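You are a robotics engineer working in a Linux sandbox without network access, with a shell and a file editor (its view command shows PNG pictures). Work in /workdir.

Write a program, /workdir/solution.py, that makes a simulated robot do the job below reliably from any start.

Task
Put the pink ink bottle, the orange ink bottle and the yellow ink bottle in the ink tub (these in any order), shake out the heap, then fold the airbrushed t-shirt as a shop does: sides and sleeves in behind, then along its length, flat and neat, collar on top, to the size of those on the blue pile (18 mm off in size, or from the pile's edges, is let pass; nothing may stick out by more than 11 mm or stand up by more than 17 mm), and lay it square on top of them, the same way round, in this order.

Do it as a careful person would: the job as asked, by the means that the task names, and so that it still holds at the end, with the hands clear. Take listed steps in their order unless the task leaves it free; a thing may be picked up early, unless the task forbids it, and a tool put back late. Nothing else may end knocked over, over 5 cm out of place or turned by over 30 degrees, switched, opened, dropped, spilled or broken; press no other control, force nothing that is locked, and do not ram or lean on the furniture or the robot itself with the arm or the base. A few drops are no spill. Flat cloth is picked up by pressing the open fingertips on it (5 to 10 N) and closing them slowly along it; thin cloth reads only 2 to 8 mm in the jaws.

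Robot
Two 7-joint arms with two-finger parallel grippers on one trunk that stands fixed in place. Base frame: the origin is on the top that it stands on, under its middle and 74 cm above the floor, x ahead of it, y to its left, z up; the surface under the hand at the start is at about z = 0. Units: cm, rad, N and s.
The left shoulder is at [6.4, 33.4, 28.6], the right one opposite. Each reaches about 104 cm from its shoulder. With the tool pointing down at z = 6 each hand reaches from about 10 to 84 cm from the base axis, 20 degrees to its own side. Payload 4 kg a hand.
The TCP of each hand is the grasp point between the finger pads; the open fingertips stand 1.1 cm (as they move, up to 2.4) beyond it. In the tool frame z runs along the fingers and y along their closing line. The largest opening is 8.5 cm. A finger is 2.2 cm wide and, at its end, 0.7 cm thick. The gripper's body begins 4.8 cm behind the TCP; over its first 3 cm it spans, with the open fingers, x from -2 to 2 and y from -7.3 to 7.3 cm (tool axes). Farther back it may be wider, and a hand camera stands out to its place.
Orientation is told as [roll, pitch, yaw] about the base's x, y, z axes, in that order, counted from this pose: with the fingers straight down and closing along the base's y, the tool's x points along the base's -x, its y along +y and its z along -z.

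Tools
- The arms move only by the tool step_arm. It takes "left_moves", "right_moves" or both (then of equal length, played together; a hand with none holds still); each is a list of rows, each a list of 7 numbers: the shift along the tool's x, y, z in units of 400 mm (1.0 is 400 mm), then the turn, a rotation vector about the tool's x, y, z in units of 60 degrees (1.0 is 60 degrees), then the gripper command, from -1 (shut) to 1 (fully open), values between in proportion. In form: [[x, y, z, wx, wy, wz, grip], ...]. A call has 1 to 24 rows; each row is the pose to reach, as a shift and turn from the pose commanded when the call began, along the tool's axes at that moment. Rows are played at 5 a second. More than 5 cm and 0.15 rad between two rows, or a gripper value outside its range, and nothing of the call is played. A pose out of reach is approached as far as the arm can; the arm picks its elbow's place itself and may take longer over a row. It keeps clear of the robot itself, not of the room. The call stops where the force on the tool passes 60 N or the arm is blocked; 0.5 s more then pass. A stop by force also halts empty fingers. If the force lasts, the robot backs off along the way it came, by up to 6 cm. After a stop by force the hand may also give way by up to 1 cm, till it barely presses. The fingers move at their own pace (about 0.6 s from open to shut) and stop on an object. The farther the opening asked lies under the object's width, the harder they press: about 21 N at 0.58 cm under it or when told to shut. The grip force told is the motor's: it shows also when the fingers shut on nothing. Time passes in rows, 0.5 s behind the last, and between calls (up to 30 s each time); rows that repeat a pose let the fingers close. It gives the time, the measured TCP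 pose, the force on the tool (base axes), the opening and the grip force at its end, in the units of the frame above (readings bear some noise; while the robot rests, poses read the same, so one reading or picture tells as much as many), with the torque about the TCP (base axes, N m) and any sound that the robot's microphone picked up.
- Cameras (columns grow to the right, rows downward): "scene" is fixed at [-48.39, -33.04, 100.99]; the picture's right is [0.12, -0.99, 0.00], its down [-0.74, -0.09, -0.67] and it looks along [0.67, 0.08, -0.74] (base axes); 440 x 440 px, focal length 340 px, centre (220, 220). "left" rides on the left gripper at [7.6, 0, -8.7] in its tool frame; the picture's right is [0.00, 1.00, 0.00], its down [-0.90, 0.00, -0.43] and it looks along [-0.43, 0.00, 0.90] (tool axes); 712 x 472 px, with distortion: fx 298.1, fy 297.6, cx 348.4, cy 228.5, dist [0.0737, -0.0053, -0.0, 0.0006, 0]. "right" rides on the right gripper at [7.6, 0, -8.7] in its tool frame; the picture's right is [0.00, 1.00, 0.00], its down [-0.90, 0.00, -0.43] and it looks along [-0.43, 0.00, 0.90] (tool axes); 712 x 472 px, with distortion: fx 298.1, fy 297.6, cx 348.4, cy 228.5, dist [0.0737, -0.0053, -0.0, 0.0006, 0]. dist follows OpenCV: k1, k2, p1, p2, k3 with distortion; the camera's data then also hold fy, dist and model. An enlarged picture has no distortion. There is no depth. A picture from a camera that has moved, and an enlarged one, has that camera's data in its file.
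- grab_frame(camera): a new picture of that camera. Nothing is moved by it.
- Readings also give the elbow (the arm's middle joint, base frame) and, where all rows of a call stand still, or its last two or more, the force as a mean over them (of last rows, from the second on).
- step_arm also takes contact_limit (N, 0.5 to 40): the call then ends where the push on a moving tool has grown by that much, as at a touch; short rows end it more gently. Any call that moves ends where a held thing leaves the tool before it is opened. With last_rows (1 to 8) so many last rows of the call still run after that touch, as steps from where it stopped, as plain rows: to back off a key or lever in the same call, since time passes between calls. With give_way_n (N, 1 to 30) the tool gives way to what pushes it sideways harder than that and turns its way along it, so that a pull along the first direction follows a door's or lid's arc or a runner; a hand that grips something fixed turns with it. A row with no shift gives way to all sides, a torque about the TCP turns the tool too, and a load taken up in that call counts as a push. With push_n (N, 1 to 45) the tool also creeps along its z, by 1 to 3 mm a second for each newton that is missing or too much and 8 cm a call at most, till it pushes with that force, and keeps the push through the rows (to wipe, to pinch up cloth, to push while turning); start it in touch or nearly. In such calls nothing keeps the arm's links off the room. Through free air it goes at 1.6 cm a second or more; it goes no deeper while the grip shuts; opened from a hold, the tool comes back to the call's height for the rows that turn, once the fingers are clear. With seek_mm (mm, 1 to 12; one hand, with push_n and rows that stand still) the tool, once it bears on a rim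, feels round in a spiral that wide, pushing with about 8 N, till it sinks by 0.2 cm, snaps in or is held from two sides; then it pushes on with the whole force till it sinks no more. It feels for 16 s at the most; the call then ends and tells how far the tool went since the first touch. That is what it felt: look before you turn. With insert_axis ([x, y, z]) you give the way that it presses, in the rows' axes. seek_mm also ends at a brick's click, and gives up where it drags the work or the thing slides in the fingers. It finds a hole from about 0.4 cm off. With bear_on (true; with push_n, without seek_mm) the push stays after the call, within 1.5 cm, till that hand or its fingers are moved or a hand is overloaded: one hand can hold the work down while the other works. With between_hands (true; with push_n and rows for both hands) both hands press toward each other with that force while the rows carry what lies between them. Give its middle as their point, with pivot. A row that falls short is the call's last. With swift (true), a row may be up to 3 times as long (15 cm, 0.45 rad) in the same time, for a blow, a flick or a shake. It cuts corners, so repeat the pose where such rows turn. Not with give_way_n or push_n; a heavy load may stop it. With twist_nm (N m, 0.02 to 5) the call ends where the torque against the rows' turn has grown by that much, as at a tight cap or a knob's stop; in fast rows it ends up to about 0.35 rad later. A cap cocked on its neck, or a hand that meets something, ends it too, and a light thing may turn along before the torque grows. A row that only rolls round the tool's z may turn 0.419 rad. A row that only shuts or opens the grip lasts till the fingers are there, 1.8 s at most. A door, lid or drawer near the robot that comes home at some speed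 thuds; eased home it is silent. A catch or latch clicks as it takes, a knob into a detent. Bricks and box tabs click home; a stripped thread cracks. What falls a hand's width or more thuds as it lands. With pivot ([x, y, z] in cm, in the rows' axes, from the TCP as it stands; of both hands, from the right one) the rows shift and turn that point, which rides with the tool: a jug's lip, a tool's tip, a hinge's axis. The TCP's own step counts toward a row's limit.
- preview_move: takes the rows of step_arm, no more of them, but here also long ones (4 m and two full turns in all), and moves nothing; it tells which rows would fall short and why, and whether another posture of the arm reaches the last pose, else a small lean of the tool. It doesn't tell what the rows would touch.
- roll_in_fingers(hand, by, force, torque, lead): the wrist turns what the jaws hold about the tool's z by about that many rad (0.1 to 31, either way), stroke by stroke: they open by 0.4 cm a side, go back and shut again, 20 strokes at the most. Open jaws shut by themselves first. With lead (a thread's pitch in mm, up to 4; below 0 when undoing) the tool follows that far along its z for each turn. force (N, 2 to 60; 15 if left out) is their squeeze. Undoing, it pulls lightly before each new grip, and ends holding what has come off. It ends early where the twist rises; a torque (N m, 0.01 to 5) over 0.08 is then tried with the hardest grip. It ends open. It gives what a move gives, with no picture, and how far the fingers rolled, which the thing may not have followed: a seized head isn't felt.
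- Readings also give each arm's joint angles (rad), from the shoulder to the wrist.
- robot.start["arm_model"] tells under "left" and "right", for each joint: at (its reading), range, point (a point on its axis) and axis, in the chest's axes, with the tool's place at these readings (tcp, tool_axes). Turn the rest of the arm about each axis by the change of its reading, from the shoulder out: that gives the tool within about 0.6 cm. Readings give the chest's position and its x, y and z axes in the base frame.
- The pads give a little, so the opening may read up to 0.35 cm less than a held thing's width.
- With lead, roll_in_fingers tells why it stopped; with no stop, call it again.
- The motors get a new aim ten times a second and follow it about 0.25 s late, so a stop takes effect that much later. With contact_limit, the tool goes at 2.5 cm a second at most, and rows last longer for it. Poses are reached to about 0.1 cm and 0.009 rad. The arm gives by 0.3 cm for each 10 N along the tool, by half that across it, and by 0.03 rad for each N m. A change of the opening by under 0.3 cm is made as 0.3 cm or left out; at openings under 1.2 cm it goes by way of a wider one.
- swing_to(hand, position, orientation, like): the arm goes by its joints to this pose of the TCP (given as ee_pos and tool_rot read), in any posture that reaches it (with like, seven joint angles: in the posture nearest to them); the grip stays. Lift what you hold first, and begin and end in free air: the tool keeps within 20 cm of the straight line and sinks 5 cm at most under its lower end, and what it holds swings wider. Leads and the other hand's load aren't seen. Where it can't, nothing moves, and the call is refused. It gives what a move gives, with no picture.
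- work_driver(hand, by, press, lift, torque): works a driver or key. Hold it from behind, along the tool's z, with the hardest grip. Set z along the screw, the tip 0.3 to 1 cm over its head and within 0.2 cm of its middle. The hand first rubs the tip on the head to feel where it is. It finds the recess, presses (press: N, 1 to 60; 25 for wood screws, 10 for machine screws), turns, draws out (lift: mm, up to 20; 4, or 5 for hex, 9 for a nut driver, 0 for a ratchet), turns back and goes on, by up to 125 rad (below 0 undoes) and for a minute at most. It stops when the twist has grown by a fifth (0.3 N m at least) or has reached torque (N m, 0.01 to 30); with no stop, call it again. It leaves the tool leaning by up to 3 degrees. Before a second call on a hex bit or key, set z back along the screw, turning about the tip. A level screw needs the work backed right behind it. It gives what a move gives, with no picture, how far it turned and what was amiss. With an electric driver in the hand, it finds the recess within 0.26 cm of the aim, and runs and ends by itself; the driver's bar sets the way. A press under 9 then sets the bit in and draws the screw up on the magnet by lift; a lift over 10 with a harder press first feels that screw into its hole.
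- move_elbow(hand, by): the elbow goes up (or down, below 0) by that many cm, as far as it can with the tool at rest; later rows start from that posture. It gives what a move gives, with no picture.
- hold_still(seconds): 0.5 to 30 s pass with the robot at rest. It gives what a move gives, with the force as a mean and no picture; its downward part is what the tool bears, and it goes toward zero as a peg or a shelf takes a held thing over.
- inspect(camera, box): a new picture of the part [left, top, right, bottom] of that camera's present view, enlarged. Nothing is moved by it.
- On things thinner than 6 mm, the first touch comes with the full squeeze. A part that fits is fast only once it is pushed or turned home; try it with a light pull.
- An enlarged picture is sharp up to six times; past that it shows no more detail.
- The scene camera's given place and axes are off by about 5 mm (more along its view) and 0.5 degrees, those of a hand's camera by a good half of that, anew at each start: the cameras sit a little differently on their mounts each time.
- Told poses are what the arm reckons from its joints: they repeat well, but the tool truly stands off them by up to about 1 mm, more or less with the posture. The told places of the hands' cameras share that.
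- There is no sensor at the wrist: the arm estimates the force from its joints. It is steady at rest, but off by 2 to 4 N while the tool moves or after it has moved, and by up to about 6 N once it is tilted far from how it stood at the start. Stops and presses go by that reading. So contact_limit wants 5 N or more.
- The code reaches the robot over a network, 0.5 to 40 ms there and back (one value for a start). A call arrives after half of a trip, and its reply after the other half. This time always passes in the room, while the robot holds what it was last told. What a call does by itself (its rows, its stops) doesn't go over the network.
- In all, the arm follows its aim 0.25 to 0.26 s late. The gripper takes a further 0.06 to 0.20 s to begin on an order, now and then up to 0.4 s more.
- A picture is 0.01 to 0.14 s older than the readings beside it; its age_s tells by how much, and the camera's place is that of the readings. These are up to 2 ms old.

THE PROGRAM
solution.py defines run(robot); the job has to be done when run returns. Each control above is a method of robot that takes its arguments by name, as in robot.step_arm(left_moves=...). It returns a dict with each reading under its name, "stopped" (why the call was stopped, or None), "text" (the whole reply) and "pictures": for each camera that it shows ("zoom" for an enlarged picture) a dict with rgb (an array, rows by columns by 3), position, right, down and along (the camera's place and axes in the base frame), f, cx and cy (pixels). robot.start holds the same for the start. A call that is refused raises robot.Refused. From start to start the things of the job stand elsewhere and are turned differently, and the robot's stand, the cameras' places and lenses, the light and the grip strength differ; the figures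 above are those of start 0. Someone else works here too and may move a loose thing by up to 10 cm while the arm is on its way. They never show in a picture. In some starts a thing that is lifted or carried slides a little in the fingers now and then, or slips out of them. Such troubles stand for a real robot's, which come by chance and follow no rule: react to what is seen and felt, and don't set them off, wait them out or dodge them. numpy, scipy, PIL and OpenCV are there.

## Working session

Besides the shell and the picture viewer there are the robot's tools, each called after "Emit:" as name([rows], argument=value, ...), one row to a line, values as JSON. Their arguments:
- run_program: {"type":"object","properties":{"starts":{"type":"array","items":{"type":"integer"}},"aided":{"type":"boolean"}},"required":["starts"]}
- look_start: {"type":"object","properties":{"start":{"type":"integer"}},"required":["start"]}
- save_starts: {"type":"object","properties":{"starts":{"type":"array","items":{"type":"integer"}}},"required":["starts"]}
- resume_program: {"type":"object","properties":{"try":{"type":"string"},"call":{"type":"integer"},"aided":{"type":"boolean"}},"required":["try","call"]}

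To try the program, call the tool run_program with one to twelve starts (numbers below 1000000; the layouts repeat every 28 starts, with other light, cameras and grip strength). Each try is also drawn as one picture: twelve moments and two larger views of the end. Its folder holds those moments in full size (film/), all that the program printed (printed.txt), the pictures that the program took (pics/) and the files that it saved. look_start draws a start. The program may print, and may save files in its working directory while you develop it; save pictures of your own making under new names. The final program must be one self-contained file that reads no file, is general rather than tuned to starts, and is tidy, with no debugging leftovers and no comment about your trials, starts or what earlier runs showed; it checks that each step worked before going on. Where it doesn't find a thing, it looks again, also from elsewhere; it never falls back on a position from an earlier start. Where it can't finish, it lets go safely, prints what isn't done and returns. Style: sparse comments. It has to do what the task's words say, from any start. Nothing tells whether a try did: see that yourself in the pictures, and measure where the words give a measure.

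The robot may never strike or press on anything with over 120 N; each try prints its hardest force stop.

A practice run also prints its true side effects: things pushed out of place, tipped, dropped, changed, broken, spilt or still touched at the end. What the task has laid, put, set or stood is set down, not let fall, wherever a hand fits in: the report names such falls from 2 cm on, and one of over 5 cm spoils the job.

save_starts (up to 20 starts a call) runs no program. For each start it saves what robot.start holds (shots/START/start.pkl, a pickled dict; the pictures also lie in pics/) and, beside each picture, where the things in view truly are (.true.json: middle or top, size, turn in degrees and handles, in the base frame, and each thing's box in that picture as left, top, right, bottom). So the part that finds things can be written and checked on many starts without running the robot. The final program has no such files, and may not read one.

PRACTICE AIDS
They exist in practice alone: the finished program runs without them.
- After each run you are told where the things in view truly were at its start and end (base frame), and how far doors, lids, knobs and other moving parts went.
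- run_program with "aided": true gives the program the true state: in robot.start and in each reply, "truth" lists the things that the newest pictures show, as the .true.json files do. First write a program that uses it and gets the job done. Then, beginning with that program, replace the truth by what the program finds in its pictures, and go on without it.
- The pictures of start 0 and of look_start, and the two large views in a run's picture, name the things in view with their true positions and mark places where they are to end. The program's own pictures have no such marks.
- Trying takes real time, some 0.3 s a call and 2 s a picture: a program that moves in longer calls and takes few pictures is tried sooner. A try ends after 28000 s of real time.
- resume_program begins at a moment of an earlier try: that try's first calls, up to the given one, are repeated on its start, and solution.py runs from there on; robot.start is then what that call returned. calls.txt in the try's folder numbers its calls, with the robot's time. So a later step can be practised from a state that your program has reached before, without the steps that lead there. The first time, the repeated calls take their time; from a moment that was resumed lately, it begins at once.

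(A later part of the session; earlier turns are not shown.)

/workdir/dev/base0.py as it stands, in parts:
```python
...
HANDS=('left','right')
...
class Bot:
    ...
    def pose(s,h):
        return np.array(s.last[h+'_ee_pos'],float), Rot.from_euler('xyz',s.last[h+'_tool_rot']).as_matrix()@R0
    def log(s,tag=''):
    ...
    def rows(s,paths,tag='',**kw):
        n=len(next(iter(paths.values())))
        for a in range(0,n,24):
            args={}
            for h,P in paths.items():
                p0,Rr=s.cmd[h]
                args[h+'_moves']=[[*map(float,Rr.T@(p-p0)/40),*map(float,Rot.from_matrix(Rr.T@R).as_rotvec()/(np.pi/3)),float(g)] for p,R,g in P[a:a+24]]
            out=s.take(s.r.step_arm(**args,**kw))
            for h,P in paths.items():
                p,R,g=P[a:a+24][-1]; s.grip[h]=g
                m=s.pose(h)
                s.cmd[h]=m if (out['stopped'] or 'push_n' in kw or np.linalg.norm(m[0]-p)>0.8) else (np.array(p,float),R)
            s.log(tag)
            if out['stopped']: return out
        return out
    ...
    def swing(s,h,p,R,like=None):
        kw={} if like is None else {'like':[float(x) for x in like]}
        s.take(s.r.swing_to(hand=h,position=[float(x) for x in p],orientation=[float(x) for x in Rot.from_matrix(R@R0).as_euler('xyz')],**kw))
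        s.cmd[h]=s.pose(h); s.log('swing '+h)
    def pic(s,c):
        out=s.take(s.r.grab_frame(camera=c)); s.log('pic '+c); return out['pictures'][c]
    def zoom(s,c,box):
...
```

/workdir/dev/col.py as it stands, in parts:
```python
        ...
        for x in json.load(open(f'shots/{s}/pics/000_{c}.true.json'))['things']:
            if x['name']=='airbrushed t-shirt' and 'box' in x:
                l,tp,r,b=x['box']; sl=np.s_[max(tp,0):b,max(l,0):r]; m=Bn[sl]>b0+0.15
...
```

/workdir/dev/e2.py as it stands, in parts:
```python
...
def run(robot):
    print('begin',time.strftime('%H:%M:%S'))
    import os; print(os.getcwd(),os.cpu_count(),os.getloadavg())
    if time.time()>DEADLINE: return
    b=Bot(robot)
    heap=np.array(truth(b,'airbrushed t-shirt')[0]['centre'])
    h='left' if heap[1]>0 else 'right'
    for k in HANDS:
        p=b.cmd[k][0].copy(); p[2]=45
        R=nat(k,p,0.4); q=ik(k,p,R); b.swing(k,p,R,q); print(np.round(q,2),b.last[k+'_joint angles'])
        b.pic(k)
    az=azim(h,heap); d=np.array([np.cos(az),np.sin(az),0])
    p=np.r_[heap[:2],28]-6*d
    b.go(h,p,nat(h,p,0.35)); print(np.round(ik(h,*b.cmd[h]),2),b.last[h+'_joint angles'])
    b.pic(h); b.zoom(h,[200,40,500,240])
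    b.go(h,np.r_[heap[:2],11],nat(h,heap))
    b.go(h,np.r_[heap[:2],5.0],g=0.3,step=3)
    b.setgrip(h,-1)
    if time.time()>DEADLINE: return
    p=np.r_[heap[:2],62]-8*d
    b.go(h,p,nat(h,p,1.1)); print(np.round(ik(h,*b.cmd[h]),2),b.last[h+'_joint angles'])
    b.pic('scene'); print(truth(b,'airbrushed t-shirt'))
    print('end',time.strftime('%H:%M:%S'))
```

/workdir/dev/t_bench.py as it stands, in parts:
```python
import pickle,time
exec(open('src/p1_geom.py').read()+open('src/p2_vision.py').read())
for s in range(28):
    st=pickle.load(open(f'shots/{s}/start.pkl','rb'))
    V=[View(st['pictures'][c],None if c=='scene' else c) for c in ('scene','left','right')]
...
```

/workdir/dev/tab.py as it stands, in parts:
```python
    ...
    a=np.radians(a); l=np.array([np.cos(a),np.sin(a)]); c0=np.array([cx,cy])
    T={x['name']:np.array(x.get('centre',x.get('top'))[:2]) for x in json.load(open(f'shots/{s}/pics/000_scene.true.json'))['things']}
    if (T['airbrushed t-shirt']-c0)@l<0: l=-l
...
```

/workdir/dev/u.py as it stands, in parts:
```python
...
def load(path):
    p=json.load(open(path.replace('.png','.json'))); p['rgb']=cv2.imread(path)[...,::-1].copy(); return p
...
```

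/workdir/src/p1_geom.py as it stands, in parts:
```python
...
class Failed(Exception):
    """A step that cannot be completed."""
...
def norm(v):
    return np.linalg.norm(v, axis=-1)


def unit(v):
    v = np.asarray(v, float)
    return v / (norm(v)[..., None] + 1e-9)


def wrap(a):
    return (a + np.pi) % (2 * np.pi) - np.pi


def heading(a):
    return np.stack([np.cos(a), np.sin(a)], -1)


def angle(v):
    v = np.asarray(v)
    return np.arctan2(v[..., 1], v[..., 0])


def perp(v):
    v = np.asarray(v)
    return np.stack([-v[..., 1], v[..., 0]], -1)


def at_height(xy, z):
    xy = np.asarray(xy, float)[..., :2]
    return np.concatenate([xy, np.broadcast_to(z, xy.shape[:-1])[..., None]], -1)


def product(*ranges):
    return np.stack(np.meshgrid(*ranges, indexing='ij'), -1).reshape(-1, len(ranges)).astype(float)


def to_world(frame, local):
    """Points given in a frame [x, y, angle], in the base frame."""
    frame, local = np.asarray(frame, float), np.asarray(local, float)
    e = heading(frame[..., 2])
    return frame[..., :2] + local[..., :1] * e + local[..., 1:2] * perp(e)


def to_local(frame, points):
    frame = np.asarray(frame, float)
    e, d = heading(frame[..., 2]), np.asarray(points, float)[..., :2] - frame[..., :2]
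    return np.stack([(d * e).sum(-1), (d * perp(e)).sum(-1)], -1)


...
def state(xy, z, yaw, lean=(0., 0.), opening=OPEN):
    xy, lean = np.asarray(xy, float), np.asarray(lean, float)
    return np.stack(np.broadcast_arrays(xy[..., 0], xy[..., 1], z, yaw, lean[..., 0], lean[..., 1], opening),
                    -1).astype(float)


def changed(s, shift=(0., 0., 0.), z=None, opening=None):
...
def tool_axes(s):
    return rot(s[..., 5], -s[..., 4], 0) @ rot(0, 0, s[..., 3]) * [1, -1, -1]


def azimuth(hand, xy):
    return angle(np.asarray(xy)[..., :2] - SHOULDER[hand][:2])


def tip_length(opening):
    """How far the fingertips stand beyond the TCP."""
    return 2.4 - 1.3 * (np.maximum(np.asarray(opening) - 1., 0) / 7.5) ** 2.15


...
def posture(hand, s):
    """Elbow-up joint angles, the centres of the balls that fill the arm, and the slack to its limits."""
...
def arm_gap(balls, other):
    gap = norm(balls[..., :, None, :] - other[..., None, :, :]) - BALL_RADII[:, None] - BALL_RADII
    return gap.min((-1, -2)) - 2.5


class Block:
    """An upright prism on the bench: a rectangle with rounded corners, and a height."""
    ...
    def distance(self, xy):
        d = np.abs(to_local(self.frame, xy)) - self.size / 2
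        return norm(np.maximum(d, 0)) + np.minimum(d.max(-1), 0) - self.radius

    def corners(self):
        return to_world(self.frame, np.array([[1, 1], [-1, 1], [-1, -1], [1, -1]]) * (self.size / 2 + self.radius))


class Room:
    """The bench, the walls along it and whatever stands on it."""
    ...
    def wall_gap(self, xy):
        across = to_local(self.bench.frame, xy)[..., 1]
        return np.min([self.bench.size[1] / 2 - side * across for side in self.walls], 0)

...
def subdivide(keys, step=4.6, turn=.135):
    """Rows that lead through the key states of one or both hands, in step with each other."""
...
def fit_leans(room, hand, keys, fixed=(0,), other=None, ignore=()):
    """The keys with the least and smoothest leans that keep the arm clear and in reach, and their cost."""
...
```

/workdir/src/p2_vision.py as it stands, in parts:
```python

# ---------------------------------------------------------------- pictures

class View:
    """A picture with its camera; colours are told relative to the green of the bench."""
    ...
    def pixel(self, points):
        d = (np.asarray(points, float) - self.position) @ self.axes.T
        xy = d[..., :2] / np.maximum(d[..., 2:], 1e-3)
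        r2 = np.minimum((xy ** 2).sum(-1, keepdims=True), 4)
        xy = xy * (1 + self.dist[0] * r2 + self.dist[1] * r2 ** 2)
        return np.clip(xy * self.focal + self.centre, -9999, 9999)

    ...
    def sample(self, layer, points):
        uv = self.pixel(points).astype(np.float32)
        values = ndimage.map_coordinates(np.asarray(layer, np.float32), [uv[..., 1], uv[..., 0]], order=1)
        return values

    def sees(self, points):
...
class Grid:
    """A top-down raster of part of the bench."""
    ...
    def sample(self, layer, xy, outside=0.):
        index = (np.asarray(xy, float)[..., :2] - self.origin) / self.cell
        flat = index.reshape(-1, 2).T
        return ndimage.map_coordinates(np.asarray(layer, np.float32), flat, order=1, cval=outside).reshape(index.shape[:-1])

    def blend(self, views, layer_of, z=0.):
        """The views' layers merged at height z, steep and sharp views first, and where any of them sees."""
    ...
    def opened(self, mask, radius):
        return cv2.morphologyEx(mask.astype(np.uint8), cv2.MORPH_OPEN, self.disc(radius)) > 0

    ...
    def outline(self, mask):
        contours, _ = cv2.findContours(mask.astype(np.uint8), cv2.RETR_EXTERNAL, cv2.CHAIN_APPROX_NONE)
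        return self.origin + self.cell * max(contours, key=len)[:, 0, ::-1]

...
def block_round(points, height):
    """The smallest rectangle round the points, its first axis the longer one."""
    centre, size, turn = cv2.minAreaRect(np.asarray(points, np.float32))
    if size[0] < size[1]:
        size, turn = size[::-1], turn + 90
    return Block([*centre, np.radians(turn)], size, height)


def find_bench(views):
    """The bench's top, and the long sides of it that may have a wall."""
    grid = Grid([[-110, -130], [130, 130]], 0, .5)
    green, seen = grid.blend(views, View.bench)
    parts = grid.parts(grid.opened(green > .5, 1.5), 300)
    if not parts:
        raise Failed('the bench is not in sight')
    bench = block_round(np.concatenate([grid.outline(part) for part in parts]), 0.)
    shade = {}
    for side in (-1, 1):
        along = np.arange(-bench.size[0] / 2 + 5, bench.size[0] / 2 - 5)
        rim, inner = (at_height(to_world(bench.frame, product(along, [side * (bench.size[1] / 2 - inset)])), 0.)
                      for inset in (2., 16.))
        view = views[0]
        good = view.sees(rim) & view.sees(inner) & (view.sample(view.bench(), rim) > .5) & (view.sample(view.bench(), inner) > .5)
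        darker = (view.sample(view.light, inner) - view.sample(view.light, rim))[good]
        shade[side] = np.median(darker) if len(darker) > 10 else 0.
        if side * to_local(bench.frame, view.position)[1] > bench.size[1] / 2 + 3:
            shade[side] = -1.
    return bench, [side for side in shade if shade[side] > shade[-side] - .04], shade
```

```bash
cd /workdir/src; python3 - <<'E'
s=open('p2_vision.py').read()
a=s.index('def find_bench(views):')
s=s[:a]+'''def find_bench(views):
    """The bench's top, and the long sides of it that may have a wall (a wall shades the top beside it)."""
    grid = Grid([[-110, -130], [130, 130]], 0, .5)
    parts = grid.parts(grid.opened(grid.blend(views, View.bench)[0] > .5, 1.5), 300)
    if not parts:
        raise Failed('the bench is not in sight')
    bench = block_round(np.concatenate([grid.outline(part) for part in parts]), 0.)
    half, shade = bench.size / 2, {}
    for side in (-1, 1):
        along = np.arange(5 - half[0], half[0] - 5)
        rim, inner = (at_height(to_world(bench.frame, product(along, [side * (half[1] - inset)])), 0.) for inset in (2, 16))
        darker = []
        for view in views:
            good = np.all([view.sees(p) & (view.sample(view.bench(), p) > .5) for p in (rim, inner)], 0)
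            darker.extend((view.sample(view.light, inner) - view.sample(view.light, rim))[good])
        shade[side] = np.median(darker) if len(darker) > 10 else 0.
        if any(side * to_local(bench.frame, view.position)[1] > half[1] + 2 for view in views):
            shade[side] = -1.
    return bench, [side for side in shade if shade[side] > shade[-side] - .05]

'''
open('p2_vision.py','w').write(s)
E
cat > p3_rig.py <<'E'

# ---------------------------------------------------------------- moving and looking

class Script:
    """Rows for one or both hands, built up piece by piece."""

    def __init__(self, start):
        self.last = {hand: np.array(s, float) for hand, s in start.items()}
        self.rows = {hand: np.zeros((0, 7)) for hand in start}

    def to(self, keys, step=4.6, turn=.135):
        keys = {hand: np.vstack([self.last[hand], keys[hand]]) for hand in self.last}
        for hand, rows in subdivide(keys, step, turn).items():
            self.rows[hand], self.last[hand] = np.vstack([self.rows[hand], rows]), rows[-1]
        return self

    def by(self, shift=(0., 0., 0.), z=None, opening=None, step=4.6):
        return self.to({hand: changed(s, shift, z, opening) for hand, s in self.last.items()}, step)

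    def wait(self, rows):
        for _ in range(rows):
            self.by()
        return self


class Rig:
    """The robot: keeps track of what each hand was told, and plans its moves through free air."""

    def __init__(self, robot):
        self.robot, self.reading = robot, dict(robot.start)
        self.aim, self.colours, self.room, self.posts = {}, {}, None, {}
        for hand in HANDS:
            self.aim[hand] = self.measured(hand)

    def measured(self, hand):
        r = self.reading
        axes = Rotation.from_euler('xyz', r[hand + '_tool_rot']).as_matrix() * [-1, 1, -1]
        lean = unit(axes[:2, 2]) * np.arccos(np.clip(-axes[2, 2], -1, 1))
        yaw = angle((rot(-lean[1], lean[0], 0) @ axes)[:2, 0])
        position = np.array(r[hand + '_ee_pos'], float)
        if hand in self.aim:
            near, opening = self.aim[hand][3], self.aim[hand][6]
        else:
            near = azimuth(hand, position) - .8 * JOINT_SIGN[hand][6] * r[hand + '_joint angles'][6]
            opening = min(self.width(hand), OPEN)
        return state(position, position[2], near + wrap(yaw - near), lean, opening)

    def width(self, hand):
        return self.reading[hand + '_width']

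    def force(self, hand):
        return np.array(self.reading[hand + '_force'], float)

    def call(self, tool, **arguments):
        reply = getattr(self.robot, tool)(**arguments)
        self.reading.update(reply)
        return reply

    def script(self, *hands):
        return Script({hand: self.aim[hand] for hand in hands})

    def play(self, script, **options):
        """Plays the rows; returns why they were stopped, or None."""
        count = len(next(iter(script.rows.values())))
        for first in range(0, count, 24):
            moves = {}
            for hand, rows in script.rows.items():
                rows, axes = rows[first:first + 24], tool_axes(self.aim[hand])
                turn = Rotation.from_matrix(axes.T @ tool_axes(rows)).as_rotvec()
                grip = np.clip(2 * rows[:, 6:] / OPEN - 1, -1, 1)
                moves[hand + '_moves'] = np.hstack([(rows[:, :3] - self.aim[hand][:3]) @ axes / 40,
                                                    turn / (np.pi / 3), grip]).tolist()
            stopped = self.call('step_arm', **moves, **options)['stopped']
            for hand, rows in script.rows.items():
                rows = rows[first:first + 24]
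                if stopped:
                    rows = rows[:1 + norm(rows[:, :3] - self.reading[hand + '_ee_pos']).argmin()]
                self.aim[hand] = rows[-1].copy()
                error = self.measured(hand) - self.aim[hand]
                if stopped or 'push_n' in options or norm(error[:3]) > 1.2 or norm(error[3:6]) > .06:
                    self.aim[hand] += error
                elif self.aim[hand][2] > 8 and self.aim[hand][6] > 3:
                    self.aim[hand] += .5 * error
            if stopped:
                return stopped
        return None

    def margin(self, rows, ignore=(), alone=False):
        """Row by row, the least margin of the hands that move."""
        return np.min([self.room.margin(hand, s, None if alone else rows.get(OTHER[hand], self.aim[OTHER[hand]]), ignore)
                       for hand, s in rows.items()], 0)

    def unwind(self):
        """Rolls each hand until its camera faces away from its shoulder, the middle of the wrist's range."""
        keys = {}
        for hand in HANDS:
            keys[hand] = self.aim[hand].copy()
            keys[hand][3], keys[hand][6] = azimuth(hand, keys[hand]), OPEN
        self.play(self.script(*HANDS).to(keys))

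    def way(self, hand, goal, start=None, other=None, floor=0., ignore=()):
        """The shortest clear way to a state, as a script, and its margin."""
        start = self.aim[hand] if start is None else start
        ends = self.room.margin(hand, np.array([start, goal]), other, ignore)
        need, best = min(2.5, ends.min() - .2), None
        lowest = max(floor, min(start[2], goal[2]) + 3, 10.)
        options = [[goal]] if min(start[2], goal[2]) >= max(floor, 10.) else []
        for radius in (None, 52., 62.):
            for z in (lowest, max(lowest, 20.), max(lowest, 30.), max(lowest, 42.)):
                a, b = changed(start, z=max(start[2], z)), changed(goal, z=max(goal[2], z))
                a[6] = goal[6] if start[6] > goal[6] > 3 else start[6]
                options.append(np.vstack([arc(hand, a, b, radius), goal]))
        for refit in (False, True):
            for keys in options[::3] if refit else options:
                if refit:
                    keys = fit_leans(self.room, hand, np.vstack([start, keys]), (0, -1), other, ignore)[0][1:]
                script = Script({hand: start}).to({hand: keys})
                margin = self.room.margin(hand, script.rows[hand], other, ignore).min()
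                score = 30 * min(margin - need, 0) - len(script.rows[hand])
                if best is None or score > best[0]:
                    best = score, script, margin
            if best[2] >= need:
                break
        return best[1], best[2] - min(need, 0.)

    def travel(self, hand, goal, floor=0., ignore=(), sight=None):
        """Takes a hand to a state through free air; the other arm first makes room if it has to."""
        script, margin = self.way(hand, goal, None, self.aim[OTHER[hand]], floor, ignore)
        if margin < 1. or sight is not None:
            alone, free = self.way(hand, goal, None, None, floor, ignore)
            if self.make_room(OTHER[hand], (alone if free > margin + .5 else script).rows[hand], sight):
                script, margin = self.way(hand, goal, None, self.aim[OTHER[hand]], floor, ignore)
        if margin < -.5:
            raise Failed(f'the {hand} arm finds no clear way')
        stopped = self.play(script)
        if norm(self.aim[hand][:3] - goal[:3]) > 1 and not stopped:
            self.swing(hand, goal)
        if norm(self.aim[hand][:3] - goal[:3]) > 1:
            raise Failed(f'the {hand} arm did not get there ({stopped})')

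    def swing(self, hand, goal):
        orientation = Rotation.from_matrix(tool_axes(goal) * [-1, 1, -1]).as_euler('xyz')
        try:
            self.call('swing_to', hand=hand, position=goal[:3].tolist(), orientation=orientation.tolist(),
                      like=posture(hand, goal)[0].tolist())
        except self.robot.Refused:
            return
        self.aim[hand] = self.measured(hand)

    def posts_of(self, hand):
        """Clear states high over the bench, to look from or to wait at."""
        if hand not in self.posts:
            az, r, z, out, side, roll = product(np.arange(-2.4, 2.5, .2), [34, 43, 52, 61, 70, 79], [26, 38, 50, 62, 72],
                                                [.1, .4, .7, 1.], [-.4, 0, .4], [-1.6, -.8, 0, .8, 1.6]).T
            e = heading(az)
            posts = state(SHOULDER[hand][:2] + r[:, None] * e, z, az + roll, out[:, None] * e + side[:, None] * perp(e))
            posts = posts[self.room.bench.distance(posts) < 12]
            self.posts[hand] = posts[self.room.margin(hand, posts) > 4]
        return self.posts[hand]

    def effort(self, hand, states):
        d = states - self.aim[hand]
        return np.maximum(norm(d[..., :3]), 33 * norm(d[..., 3:6]))

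    def make_room(self, hand, rows, sight=None):
        """Moves an idle hand off the other arm's rows and its lines of sight; says whether it had to."""
        busy = posture(OTHER[hand], rows[np.linspace(0, len(rows) - 1, min(len(rows), 14)).astype(int)])[1]

        def room_left(states):
            balls = posture(hand, states)[1]
            gap = np.min([arm_gap(balls, b) for b in busy], 0)
            if sight is not None:
                gap = np.minimum(gap, (norm(balls[..., 3:, None, :] - sight) - BALL_RADII[3:, None]).min((-1, -2)))
            return gap

        if room_left(self.aim[hand]) > 3:
            return False
        posts = self.posts_of(hand)
        posts = posts[np.abs(posts[:, 3] - azimuth(hand, posts)) < .1][::2]
        score = np.minimum(room_left(posts), 12) - .03 * self.effort(hand, posts)
        for goal in posts[np.argsort(-score)[:40:4]]:
            script, margin = self.way(hand, goal, None, self.aim[OTHER[hand]])
            if margin > 0:
                self.play(script)
                return True
        return False

    def view(self, camera, picture=None):
        picture = picture or self.call('grab_frame', camera=camera)['pictures'][camera]
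        view = View(picture, camera if camera in HANDS else None, self.colours.get(camera))
        self.colours[camera] = view.bench_colour
        hiders = [MAST, [[-2, 0, 6, 8.5]]]
        for hand in HANDS:
            balls = np.column_stack([posture(hand, self.aim[hand])[1], BALL_RADII])
            hiders += [balls[:5] if hand == camera else balls, [[*SHOULDER[hand][:2], z, 5.8] for z in range(2, 27, 6)]]
        view.hiders = np.concatenate(hiders)
        return view

    def zoom(self, view, points):
        """An enlarged picture of the points from where the view was just taken."""
        camera, size = view.hand or 'scene', np.array(view.rgb.shape[1::-1])
        uv = view.pixel(points)
        low, high = np.clip(uv.min(0) - 6, 0, size - 40), np.clip(uv.max(0) + 6, 40, size)
        box = [int(v) for v in (*low, *np.maximum(high, low + 39))]
        return self.view(camera, self.call('inspect', camera=camera, box=box)['pictures']['zoom'])

    def sight(self, hand, posts, points):
        """How well each point is seen from each post: 0 if hidden, more if near and from above."""
        axes = tool_axes(posts)
        eye = posts[:, :3] + axes @ CAMERA_AT
        d = points - eye[:, None]
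        local = d @ (axes @ CAMERA_AXES.T)
        x, y = (local[..., i] / np.maximum(local[..., 2], 1e-3) for i in (0, 1))
        seen = (local[..., 2] > 0) & (np.abs(x) < 1.) & (y > -.68) & ((y < .09) | ((np.abs(x) < .25) & (y < .48)))
        length = norm(d)
        for foot, radius in [(SHOULDER[h][:2], 8.) for h in HANDS] + [(np.array([-2., 0.]), 5.)]:
            t = np.clip(((foot - eye[:, None, :2]) * d[..., :2]).sum(-1) / (norm(d[..., :2]) ** 2 + 1e-6), 0, 1)
            nearest = eye[:, None] + t[..., None] * d
            seen &= (norm(nearest[..., :2] - foot) > radius) | (t > .97)
        return seen * (d[..., 2] / length) ** 2 * (50 / length) ** .5

    def look(self, points, hands=HANDS, avoid=()):
        """Goes where the points are best seen from, and returns the view."""
        options = []
        for hand in hands:
            posts = self.posts_of(hand)
            sight = self.sight(hand, posts, points)
            score = (sight > 0).mean(1) * 2 + sight.mean(1) - .0012 * self.effort(hand, posts)
            for place in avoid:
                score -= .6 * (norm(posts[:, :3] - place[:3]) < 22)
            options += [(score[i], hand, posts[i]) for i in np.argsort(-score)[:12:3]]
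        for _, hand, post in sorted(options, key=lambda option: -option[0]):
            eye = post[:3] + tool_axes(post) @ CAMERA_AT
            some = points[np.linspace(0, len(points) - 1, min(len(points), 12)).astype(int)]
            try:
                self.travel(hand, post, sight=np.linspace(eye, some, 8).reshape(-1, 3))
            except Failed:
                continue
            return self.view(hand)
        raise Failed('no place to look from')

    def survey(self, views):
        """Adds views from both hands until the bench is covered."""
        half = self.room.bench.size / 2
        spots = at_height(to_world(self.room.bench.frame, product(np.linspace(-half[0] - 3, half[0] + 3, 24),
                                                                 np.linspace(2 - half[1], half[1] - 2, 11))), 0.)
        spots = spots[self.room.free(spots, 9) > 1]
        known = np.zeros(len(spots))
        for _ in range(5):
            options = []
            for hand in HANDS:
                posts = self.posts_of(hand)[::3]
                gain = np.maximum(np.minimum(self.sight(hand, posts, spots), .55) - known, 0).mean(1)
                gain -= .0002 * self.effort(hand, posts)
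                options += [(gain[i], hand, posts[i]) for i in np.argsort(-gain)[:9:3]]
            for gain, hand, post in sorted(options, key=lambda option: -option[0]):
                if gain < .012:
                    return views
                try:
                    self.travel(hand, post)
                except Failed:
                    continue
                views.append(self.view(hand))
                known = np.maximum(known, self.sight(hand, post[None], spots)[0] * views[-1].sees(spots))
                break
        return views

E
cat > p5_plan.py <<'E'

# ---------------------------------------------------------------- planning what the hands do with cloth

class Reach:
    """Rasters of the free part of the bench and of how easily each hand gets to a place at some heights."""
    HEIGHTS = (3., 30., 55., 72.)

    def __init__(self, room):
        self.room, self.grid = room, Grid(room.bench.corners(), 18, 3.)
        self.ease = {}
        near = room.bench.distance(self.grid.xy) < 18
        for hand in HANDS:
            az = azimuth(hand, self.grid.xy[near])
            for z in self.HEIGHTS:
                leans = np.arange(-.3, .76, .15) if z < 10 else np.arange(0, 1.6, .25)
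                options = state(self.grid.xy[near], z, az, leans[:, None, None] * heading(az), 4.)
                ease = np.minimum(room.margin(hand, options), 8.) - (z < 10) * 7 * np.abs(leans)[:, None]
                self.ease[hand, z] = np.full(near.shape, -30.)
                self.ease[hand, z][near] = ease.max(0)

    def of(self, hand, xy, z=3.):
        level = min(self.HEIGHTS, key=lambda height: abs(height - z))
        return self.grid.sample(self.ease[hand, level], xy, -30.)

    def of_pair(self, a, b):
        """The ease of taking two points at once, with the better choice of hands."""
        return np.maximum(*(np.minimum(np.minimum(self.of('left', p), self.of('right', q)), uncrossed(p, q))
                            for p, q in ((a, b), (b, a))))


def uncrossed(left, right):
    """Positive where the hands can stand at these two points without the arms crossing."""
    left, right = np.asarray(left)[..., :2], np.asarray(right)[..., :2]
    gaps = []
    for hand, own, foreign in (('left', left, right), ('right', right, left)):
        arm = own - SHOULDER[hand][:2]
        t = np.clip(((foreign - SHOULDER[hand][:2]) * arm).sum(-1) / (arm ** 2).sum(-1), 0, 1)
        side = (unit(perp(arm)) * (foreign - own)).sum(-1) * (1 if hand == 'right' else -1)
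        gaps.append(norm(SHOULDER[hand][:2] + t[..., None] * arm - foreign) * np.where((side < 0) & (t < 1), -1, 1))
    return np.minimum(*gaps) - 12


def pinches(room, hand, xy, closing, slack=.3, opening=4., z=0., ignore=()):
    """States that put both fingertips on the point, closing about along a direction: (score, state), best first."""
    found = []
    for flip in (0., np.pi):
        turn, lean = product(np.linspace(-slack, slack, 7), np.arange(-.75, .76, .075)).T
        az = azimuth(hand, xy)
        yaw = az + wrap(closing + np.pi / 2 + flip - az) + turn
        leans = lean[:, None] * heading(yaw)
        tip = tip_length(opening)
        options = state(xy - tip * np.sinc(lean / np.pi)[:, None] * leans,
                        z + tip * np.cos(lean) + .9 * np.abs(np.sin(lean)), yaw, leans, opening)
        margin = np.minimum(room.margin(hand, options, ignore=ignore), room.margin(hand, changed(options, (0, 0, 9))))
        score = np.minimum(margin, 6) + 3 * np.minimum(margin - 1, 0) - 7 * np.abs(lean) - 2.5 * np.abs(turn) - .5 * np.abs(yaw - az)
        best = score.argmax()
        if margin[best] > 0:
            found.append((score[best], options[best]))
    return sorted(found, key=lambda option: -option[0])


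def lay_keys(starts, frame, span, drop, via=None, turn=0.):
    """Key states that lift held cloth, carry it and draw it down onto the bench; the hands end at the frame.

    Also returns the index of the key at which the cloth hangs ready over the place."""
    hands = list(starts)
    here = np.mean([s[:2] for s in starts.values()], 0)
    d, carry = heading(frame[2]), min(drop + 12., 78.)
    first = frame[:2] - (drop + 3) * d
    via = (here + first) / 2 if via is None else via
    middle = [(*here, starts[hands[0]][2]), (*here, 9.), (*here, .45 * carry)]
    for t in (.15, .35, .55, .78, 1.):
        middle.append((*((1 - t) ** 2 * here + 2 * t * (1 - t) * via + t * t * first), carry * (.85 if t < .2 else 1)))
    ready = len(middle) - 1
    for back, z in ((drop + 1, drop + 2), (.72 * drop, .8 * drop + 2), (.42 * drop, .5 * drop + 2), (.14 * drop, .17 * drop + 2.5), (0, 3.3)):
        middle.append((*(frame[:2] - back * d), z))
    middle, share = np.array(middle), np.r_[0, 0, 0, .15, .35, .55, .78, np.ones(len(middle) - 7)]
    keys = {}
    for hand in hands:
        k = np.repeat(starts[hand][None], len(middle), 0)
        k[:, :3], k[:, 6] = middle, 0.
        if len(hands) == 1:
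            k[2:, 3] = azimuth(hand, k[2:]) + np.linspace(1, .3, len(k) - 2) * (k[0, 3] - azimuth(hand, k[0]))
        else:
            offset = starts[hand][:2] - here
            radius = np.r_[norm(offset), norm(offset), np.full(len(k) - 2, span / 2)]
            k[:, :2] += radius[:, None] * heading(angle(offset) + share * turn)
            k[:, 3] += share * turn
        keys[hand] = k
    return keys, ready


def cloth_clear(room, keys, drop):
    """The gap between cloth that hangs from the hands and the tall parts of the robot, or the bench's edge."""
    ends = [k[2:, :2] for k in keys.values()]
    line = np.linspace(ends[0], ends[-1], 7)
    line = np.linspace(line[:, :-1], line[:, 1:], 3)
    tall = np.min([room.things[name].distance(line) for name in (*HANDS, 'mast')], 0)
    return min(tall.min() - 6, room.wall_gap(line).min() - 4, 10 - room.bench.distance(line).max())


def plan_lay(rig, reach, grips, span, drop, footprint, wanted, face=None, tries=26):
    """Chooses a place for held cloth and the way there.

    grips: options (score, {hand: pinch state}). footprint: the laid cloth, with x along the hands' last move and the
    origin between them. wanted(frames): how good each place is for what follows. face(hands): +1 if the left hand
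    has to end at +y, -1 if at -y, None if either will do."""
    room = rig.room
    grid = reach.grid
    frames = np.concatenate([at_height(grid.xy[room.free(grid.xy) > 1], a) for a in np.arange(24) * np.pi / 12 + room.bench.frame[2]])
    fine = Grid(room.bench.corners(), 12, 1.)
    space = fine.sample(room.free(fine.xy), to_world(frames[:, None], footprint), -20.).min(1)
    keep = space > min(-1., space.max() - 3)
    frames, space = frames[keep], space[keep]
    base = np.minimum(space, 4) + 2 * np.minimum(space - 1, 0) + wanted(frames)
    options = []
    for grip_score, starts in grips:
        sides = (0,) if len(starts) == 1 else (1, -1) if face is None else (face(starts),)
        for side in sides:
            ends = {hand: to_world(frames, [0, side * span / 2 * (1 if hand == 'left' else -1)]) for hand in starts}
            back = heading(frames[:, 2])
            ease = np.min([reach.of(hand, xy - share * drop * back, z) for hand, xy in ends.items()
                           for share, z in ((0, 3), (.5, .5 * drop), (1, drop + 10))], 0)
            turn = np.zeros(len(frames))
            if side:
                ease = np.min([ease] + [uncrossed(ends['left'] - s * back, ends['right'] - s * back) for s in (0, drop)], 0)
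                turn = wrap(angle(ends['left'] - ends['right']) - np.pi / 2) - wrap(angle(starts['left'][:2] - starts['right'][:2]) - np.pi / 2)
                for hand in starts:
                    ease = np.minimum(ease, 10 * (2.6 - np.abs(starts[hand][3] + turn - azimuth(hand, ends[hand]))))
            here = np.mean([s[:2] for s in starts.values()], 0)
            score = grip_score + base + np.minimum(ease, 5) + 2 * np.minimum(ease - 2, 0) - .7 * np.abs(turn)
            score -= .025 * norm(frames[:, :2] - drop * back - here)
            for _ in range(6):
                i = score.argmax()
                options.append((score[i], starts, frames[i], turn[i]))
                score[(norm(frames[:, :2] - frames[i, :2]) < 7) & (np.abs(wrap(frames[:, 2] - frames[i, 2])) < .3)] = -1e3
    best = None
    for score, starts, frame, turn in sorted(options, key=lambda option: -option[0])[:tries]:
        if best and best[0] > score - .5:
            break
        halfway = (np.mean([s[:2] for s in starts.values()], 0) + frame[:2] - drop * heading(frame[2])) / 2
        pivot = np.mean([SHOULDER[hand][:2] for hand in starts], 0)
        for bulge in (0, 18, 36):
            keys, ready = lay_keys(starts, frame, span, drop, halfway + bulge * unit(halfway - pivot), turn)
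            clear = cloth_clear(room, keys, drop)
            if clear < -4:
                continue
            for hand in keys:
                done = OTHER[hand] if hand == list(keys)[-1] and len(keys) > 1 else None
                keys[hand] = fit_leans(room, hand, keys[hand], (0, 1), keys.get(done))[0]
            margin = rig.margin(subdivide(keys), alone=len(keys) == 1).min()
            total = score + 1.5 * min(margin - 2, 0) + min(clear, 0)
            if margin > -.3 and (best is None or total > best[0]):
                best = total, starts, keys, ready, frame
            if margin > 2 and clear > 0:
                break
    if best is None:
        raise Failed('no place to lay the shirt')
    return best

E
cd /workdir; cat > dev/xlog.py <<'E'

import time, json, pickle, traceback, sys
T0 = time.time()
LOGF = None
def say(*a):
    global LOGF
    if LOGF is None: LOGF = open('log.txt', 'a')
    np.set_printoptions(precision=2, suppress=True, linewidth=200)
    print(*a, file=LOGF, flush=True)
_call = Rig.call
NCALL = [0]
def _logged(self, tool, **a):
    r = _call(self, tool, **a); NCALL[0] += 1; l = self.reading
    n = max([len(v) for k, v in a.items() if k.endswith('_moves')] + [0])
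    o = {k: v for k, v in a.items() if not k.endswith('_moves') and k not in ('like', 'orientation', 'position')}
    hs = [h for h in HANDS if h + '_moves' in a or a.get('hand') == h]
    say(f"[{NCALL[0]} t={l['t']:.1f} R={time.time()-T0:.0f}] {tool[:4]} {n or ''} {o or ''}", *[f"|{h[0]} {l[h+'_ee_pos']} F{l[h+'_force']} w{l[h+'_width']}" for h in hs], ('STOP ' + r['stopped'][:110]) if r.get('stopped') else '')
    return r
Rig.call = _logged
def truth(rig, name):
    return [t for t in rig.reading.get('truth', []) if t['name'] == name]
def dump(name, obj):
    pickle.dump(obj, open(name + '.pkl', 'wb'))
E
cat > dev/t_plan.py <<'E'
import pickle,time,json,sys
exec(''.join(open(f'src/{f}.py').read() for f in ('p1_geom','p2_vision','p3_rig','p5_plan')))
np.set_printoptions(precision=1,suppress=True,linewidth=200)
def setup(s):
    st=pickle.load(open(f'shots/{s}/start.pkl','rb'))
    class R: start=st
    rig=Rig(R)
    V=[rig.view(c,st['pictures'][c]) for c in ('scene','left','right')]
    b,w=find_bench(V)
    T={x['name']:x for x in json.load(open(f'shots/{s}/pics/000_scene.true.json'))['things']}
    heap=np.array(T['airbrushed t-shirt']['centre'][:2])
    l=heading(b.frame[2]); l=l*np.sign((heap-b.xy)@l); n=perp(heading(b.frame[2]))*w[0]
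    o=b.xy+l*b.size[0]/2+n*b.size[1]/2
    W=lambda a,bb:o-a*l-bb*n
    b=Block([*W(82,40),b.frame[2]],[164,80],0)
    rig.room=room=Room(b,w); rig.tab=lambda p:np.stack([(o-np.asarray(p)[...,:2])@l,(o-np.asarray(p)[...,:2])@n],-1); rig.W=W
    t=T.get('ink tub inside',{'top':W(93,55),'yaw':90})
    room.things['tub']=Block([*t['top'][:2],np.radians(t['yaw'])],[15,13],10.4)
    p=T.get('folded t-shirt',{'centre':W(17,55),'yaw':np.degrees(b.frame[2])})
    room.things['pile']=Block([*p['centre'][:2],np.radians(p['yaw'])],[22.5,25.5],4.3)
    room.things['cloth']=Block([*W(82.5,17),angle(l)+(0.7)*1],[10,4],5.4,7.5)
    rig.truth=T; rig.heap=heap
    return rig
if __name__=='__main__':
  for s in [0,8,17,3,20,2,24,14]:
    rig=setup(s); t=time.time(); reach=Reach(rig.room); t1=time.time()-t
    h='left' if rig.heap[1]>0 else 'right'
    grips=[(sc,{h:p}) for sc,p in pinches(rig.room,h,rig.heap,0,1.5)]
    foot=np.array([[x,y*w] for x,w in ((2,3),(-12,7),(-25,10),(-38,11),(-50,10),(-64,4)) for y in (-1,0,1)])
    t=time.time()
    sc,starts,keys,ready,fr=plan_lay(rig,reach,grips,0,64,foot,lambda F:np.minimum(reach.of_pair(F[:,:2],to_world(F,[-62,0])),5))
    print(s,round(t1,1),round(time.time()-t,1),'single',round(sc,1),rig.tab(fr),rig.tab(to_world(fr,[-64,0])),len(subdivide(keys)[h]))
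    def two(a,b,ca,cb):
        G=[]
        for (p,cp),(q,cq) in (((a,ca),(b,cb)),((b,cb),(a,ca))):
            if uncrossed(p,q)>-3:
                G+=[(min(s1,s2)+.3*(s1+s2),{'left':x,'right':y}) for s1,x in pinches(rig.room,'left',p,cp,1.5) for s2,y in pinches(rig.room,'right',q,cq,1.5)]
        return G
    G=two(fr[:2],to_world(fr,[-61,0]),fr[2],fr[2])
    foot=np.array([[0,-32],[0,0],[0,32],[2,15],[2,-15],[-18,-20],[-18,20],[-18,0],[-36,-9],[-36,9]])
    t=time.time()
    try:
        sc,starts,keys,ready,fr=plan_lay(rig,reach,G,61,38,foot,lambda F:np.minimum(np.minimum(reach.of_pair(to_world(F,[0,30]),to_world(F,[-35,-7])),reach.of_pair(to_world(F,[0,-30]),to_world(F,[-35,7]))),5))
        print('   diag',round(time.time()-t,1),round(sc,1),[rig.tab(to_world(fr,p)) for p in ([0,32],[0,-32],[-36,0])],len(subdivide(keys)[h]))
        G=two(to_world(fr,[0,30]),to_world(fr,[-35,-7]),fr[2],fr[2])
        foot=np.array([[0,-27],[0,27],[3,0],[-12,-25],[-12,25],[-25,-18],[-25,18],[-25,0],[-46,-18],[-46,18],[-46,0],[-35,-18],[-35,18]])
        for face in (1,-1):
          t=time.time()
          try:
            sc,starts,keys,ready,f2=plan_lay(rig,reach,G,52,46,foot,lambda F:0*F[:,0],lambda s:face)
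            print('   flat',face,round(time.time()-t,1),round(sc,1),[rig.tab(to_world(f2,p)) for p in ([0,27],[0,-27],[-46,0])],len(subdivide(keys)[h]))
          except Failed as e: print('   flat',face,e)
    except Failed as e: print('   ',e)
E
python3 dev/t_plan.py
```

```text
0 3.1 0.1 single 19.6 [75. 38.] [13.2 21.4] 44
   diag 0.6 12.5 [array([32.3, 72. ]), array([87.7, 40. ]), array([42. , 24.8])] 38
   flat 1 no place to lay the shirt
   flat -1 0.9 -7.6 [array([30.9, 63. ]), array([83.1, 49. ]), array([45.1, 11.6])] 47
8 3.3 0.1 single 19.5 [75. 50.] [19.6 18. ] 45
   diag 0.4 12.4 [array([95.3, 40. ]), array([150.7,  72. ]), array([141. ,  24.8])] 48
   flat 1 0.9 6.5 [array([150.,  11.]), array([96., 11.]), array([123.,  57.])] 41
   flat -1 0.3 11.5 [array([108.,  53.]), array([162.,  53.]), array([135.,   7.])] 43
17 3.0 0.1 single 19.6 [84. 38.] [22.2 21.4] 45
   diag 0.3 12.9 [array([98.1, 41.7]), array([159.9,  58.3]), array([138.3,  15.2])] 47
   flat 1 no place to lay the shirt
   flat -1 0.6 8.4 [array([108.,  53.]), array([162.,  53.]), array([135.,   7.])] 43
3 4.0 0.2 single 19.7 [71. 54.] [15.6 22. ] 46
   diag 0.9 15.8 [array([91., 39.]), array([27., 39.]), array([59., 75.])] 39
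   flat 1 no place to lay the shirt
   flat -1 no place to lay the shirt
20 3.2 0.1 single 19.7 [68.2 50.8] [12.8 18.8] 48
   diag 0.5 12.3 [array([91.1, 38.8]), array([27.1, 38.8]), array([59.1, 74.8])] 42
   flat 1 no place to lay the shirt
   flat -1 no place to lay the shirt
2 3.3 0.2 single 19.5 [72.6 61.4] [17.1 29.4] 44
   diag 2.2 -2.4 [array([73.6, 65.8]), array([41.6, 10.4]), array([26.4, 56.1])] 38
   flat 1 no place to lay the shirt
   flat -1 no place to lay the shirt
24 3.3 0.2 single 19.4 [66.2 46.8] [10.7 14.8] 44
   diag 0.2 1.9 [array([83.2, 52.3]), array([27.8, 20.3]), array([37.5, 67.4])] 38
   flat 1 0.2 -7.9 [array([ 2.1, 65.5]), array([54.2, 79.5]), array([40.1, 28.1])] 44
   flat -1 0.2 -1.2 [array([76.1, 29.9]), array([22.1, 29.9]), array([49.1, 75.9])] 41
14 3.5 0.2 single 17.8 [23.6 21.2] [68.9 66.4] 57
   diag 0.2 16.2 [array([85.3, 45.6]), array([29.9, 13.6]), array([39.6, 60.7])] 36
   flat 1 0.6 9.1 [array([28.6, 74.1]), array([82.6, 74.1]), array([55.6, 28.1])] 42
   flat -1 0.2 3.3 [array([74. , 31.7]), array([20. , 31.7]), array([47. , 77.7])] 41
```

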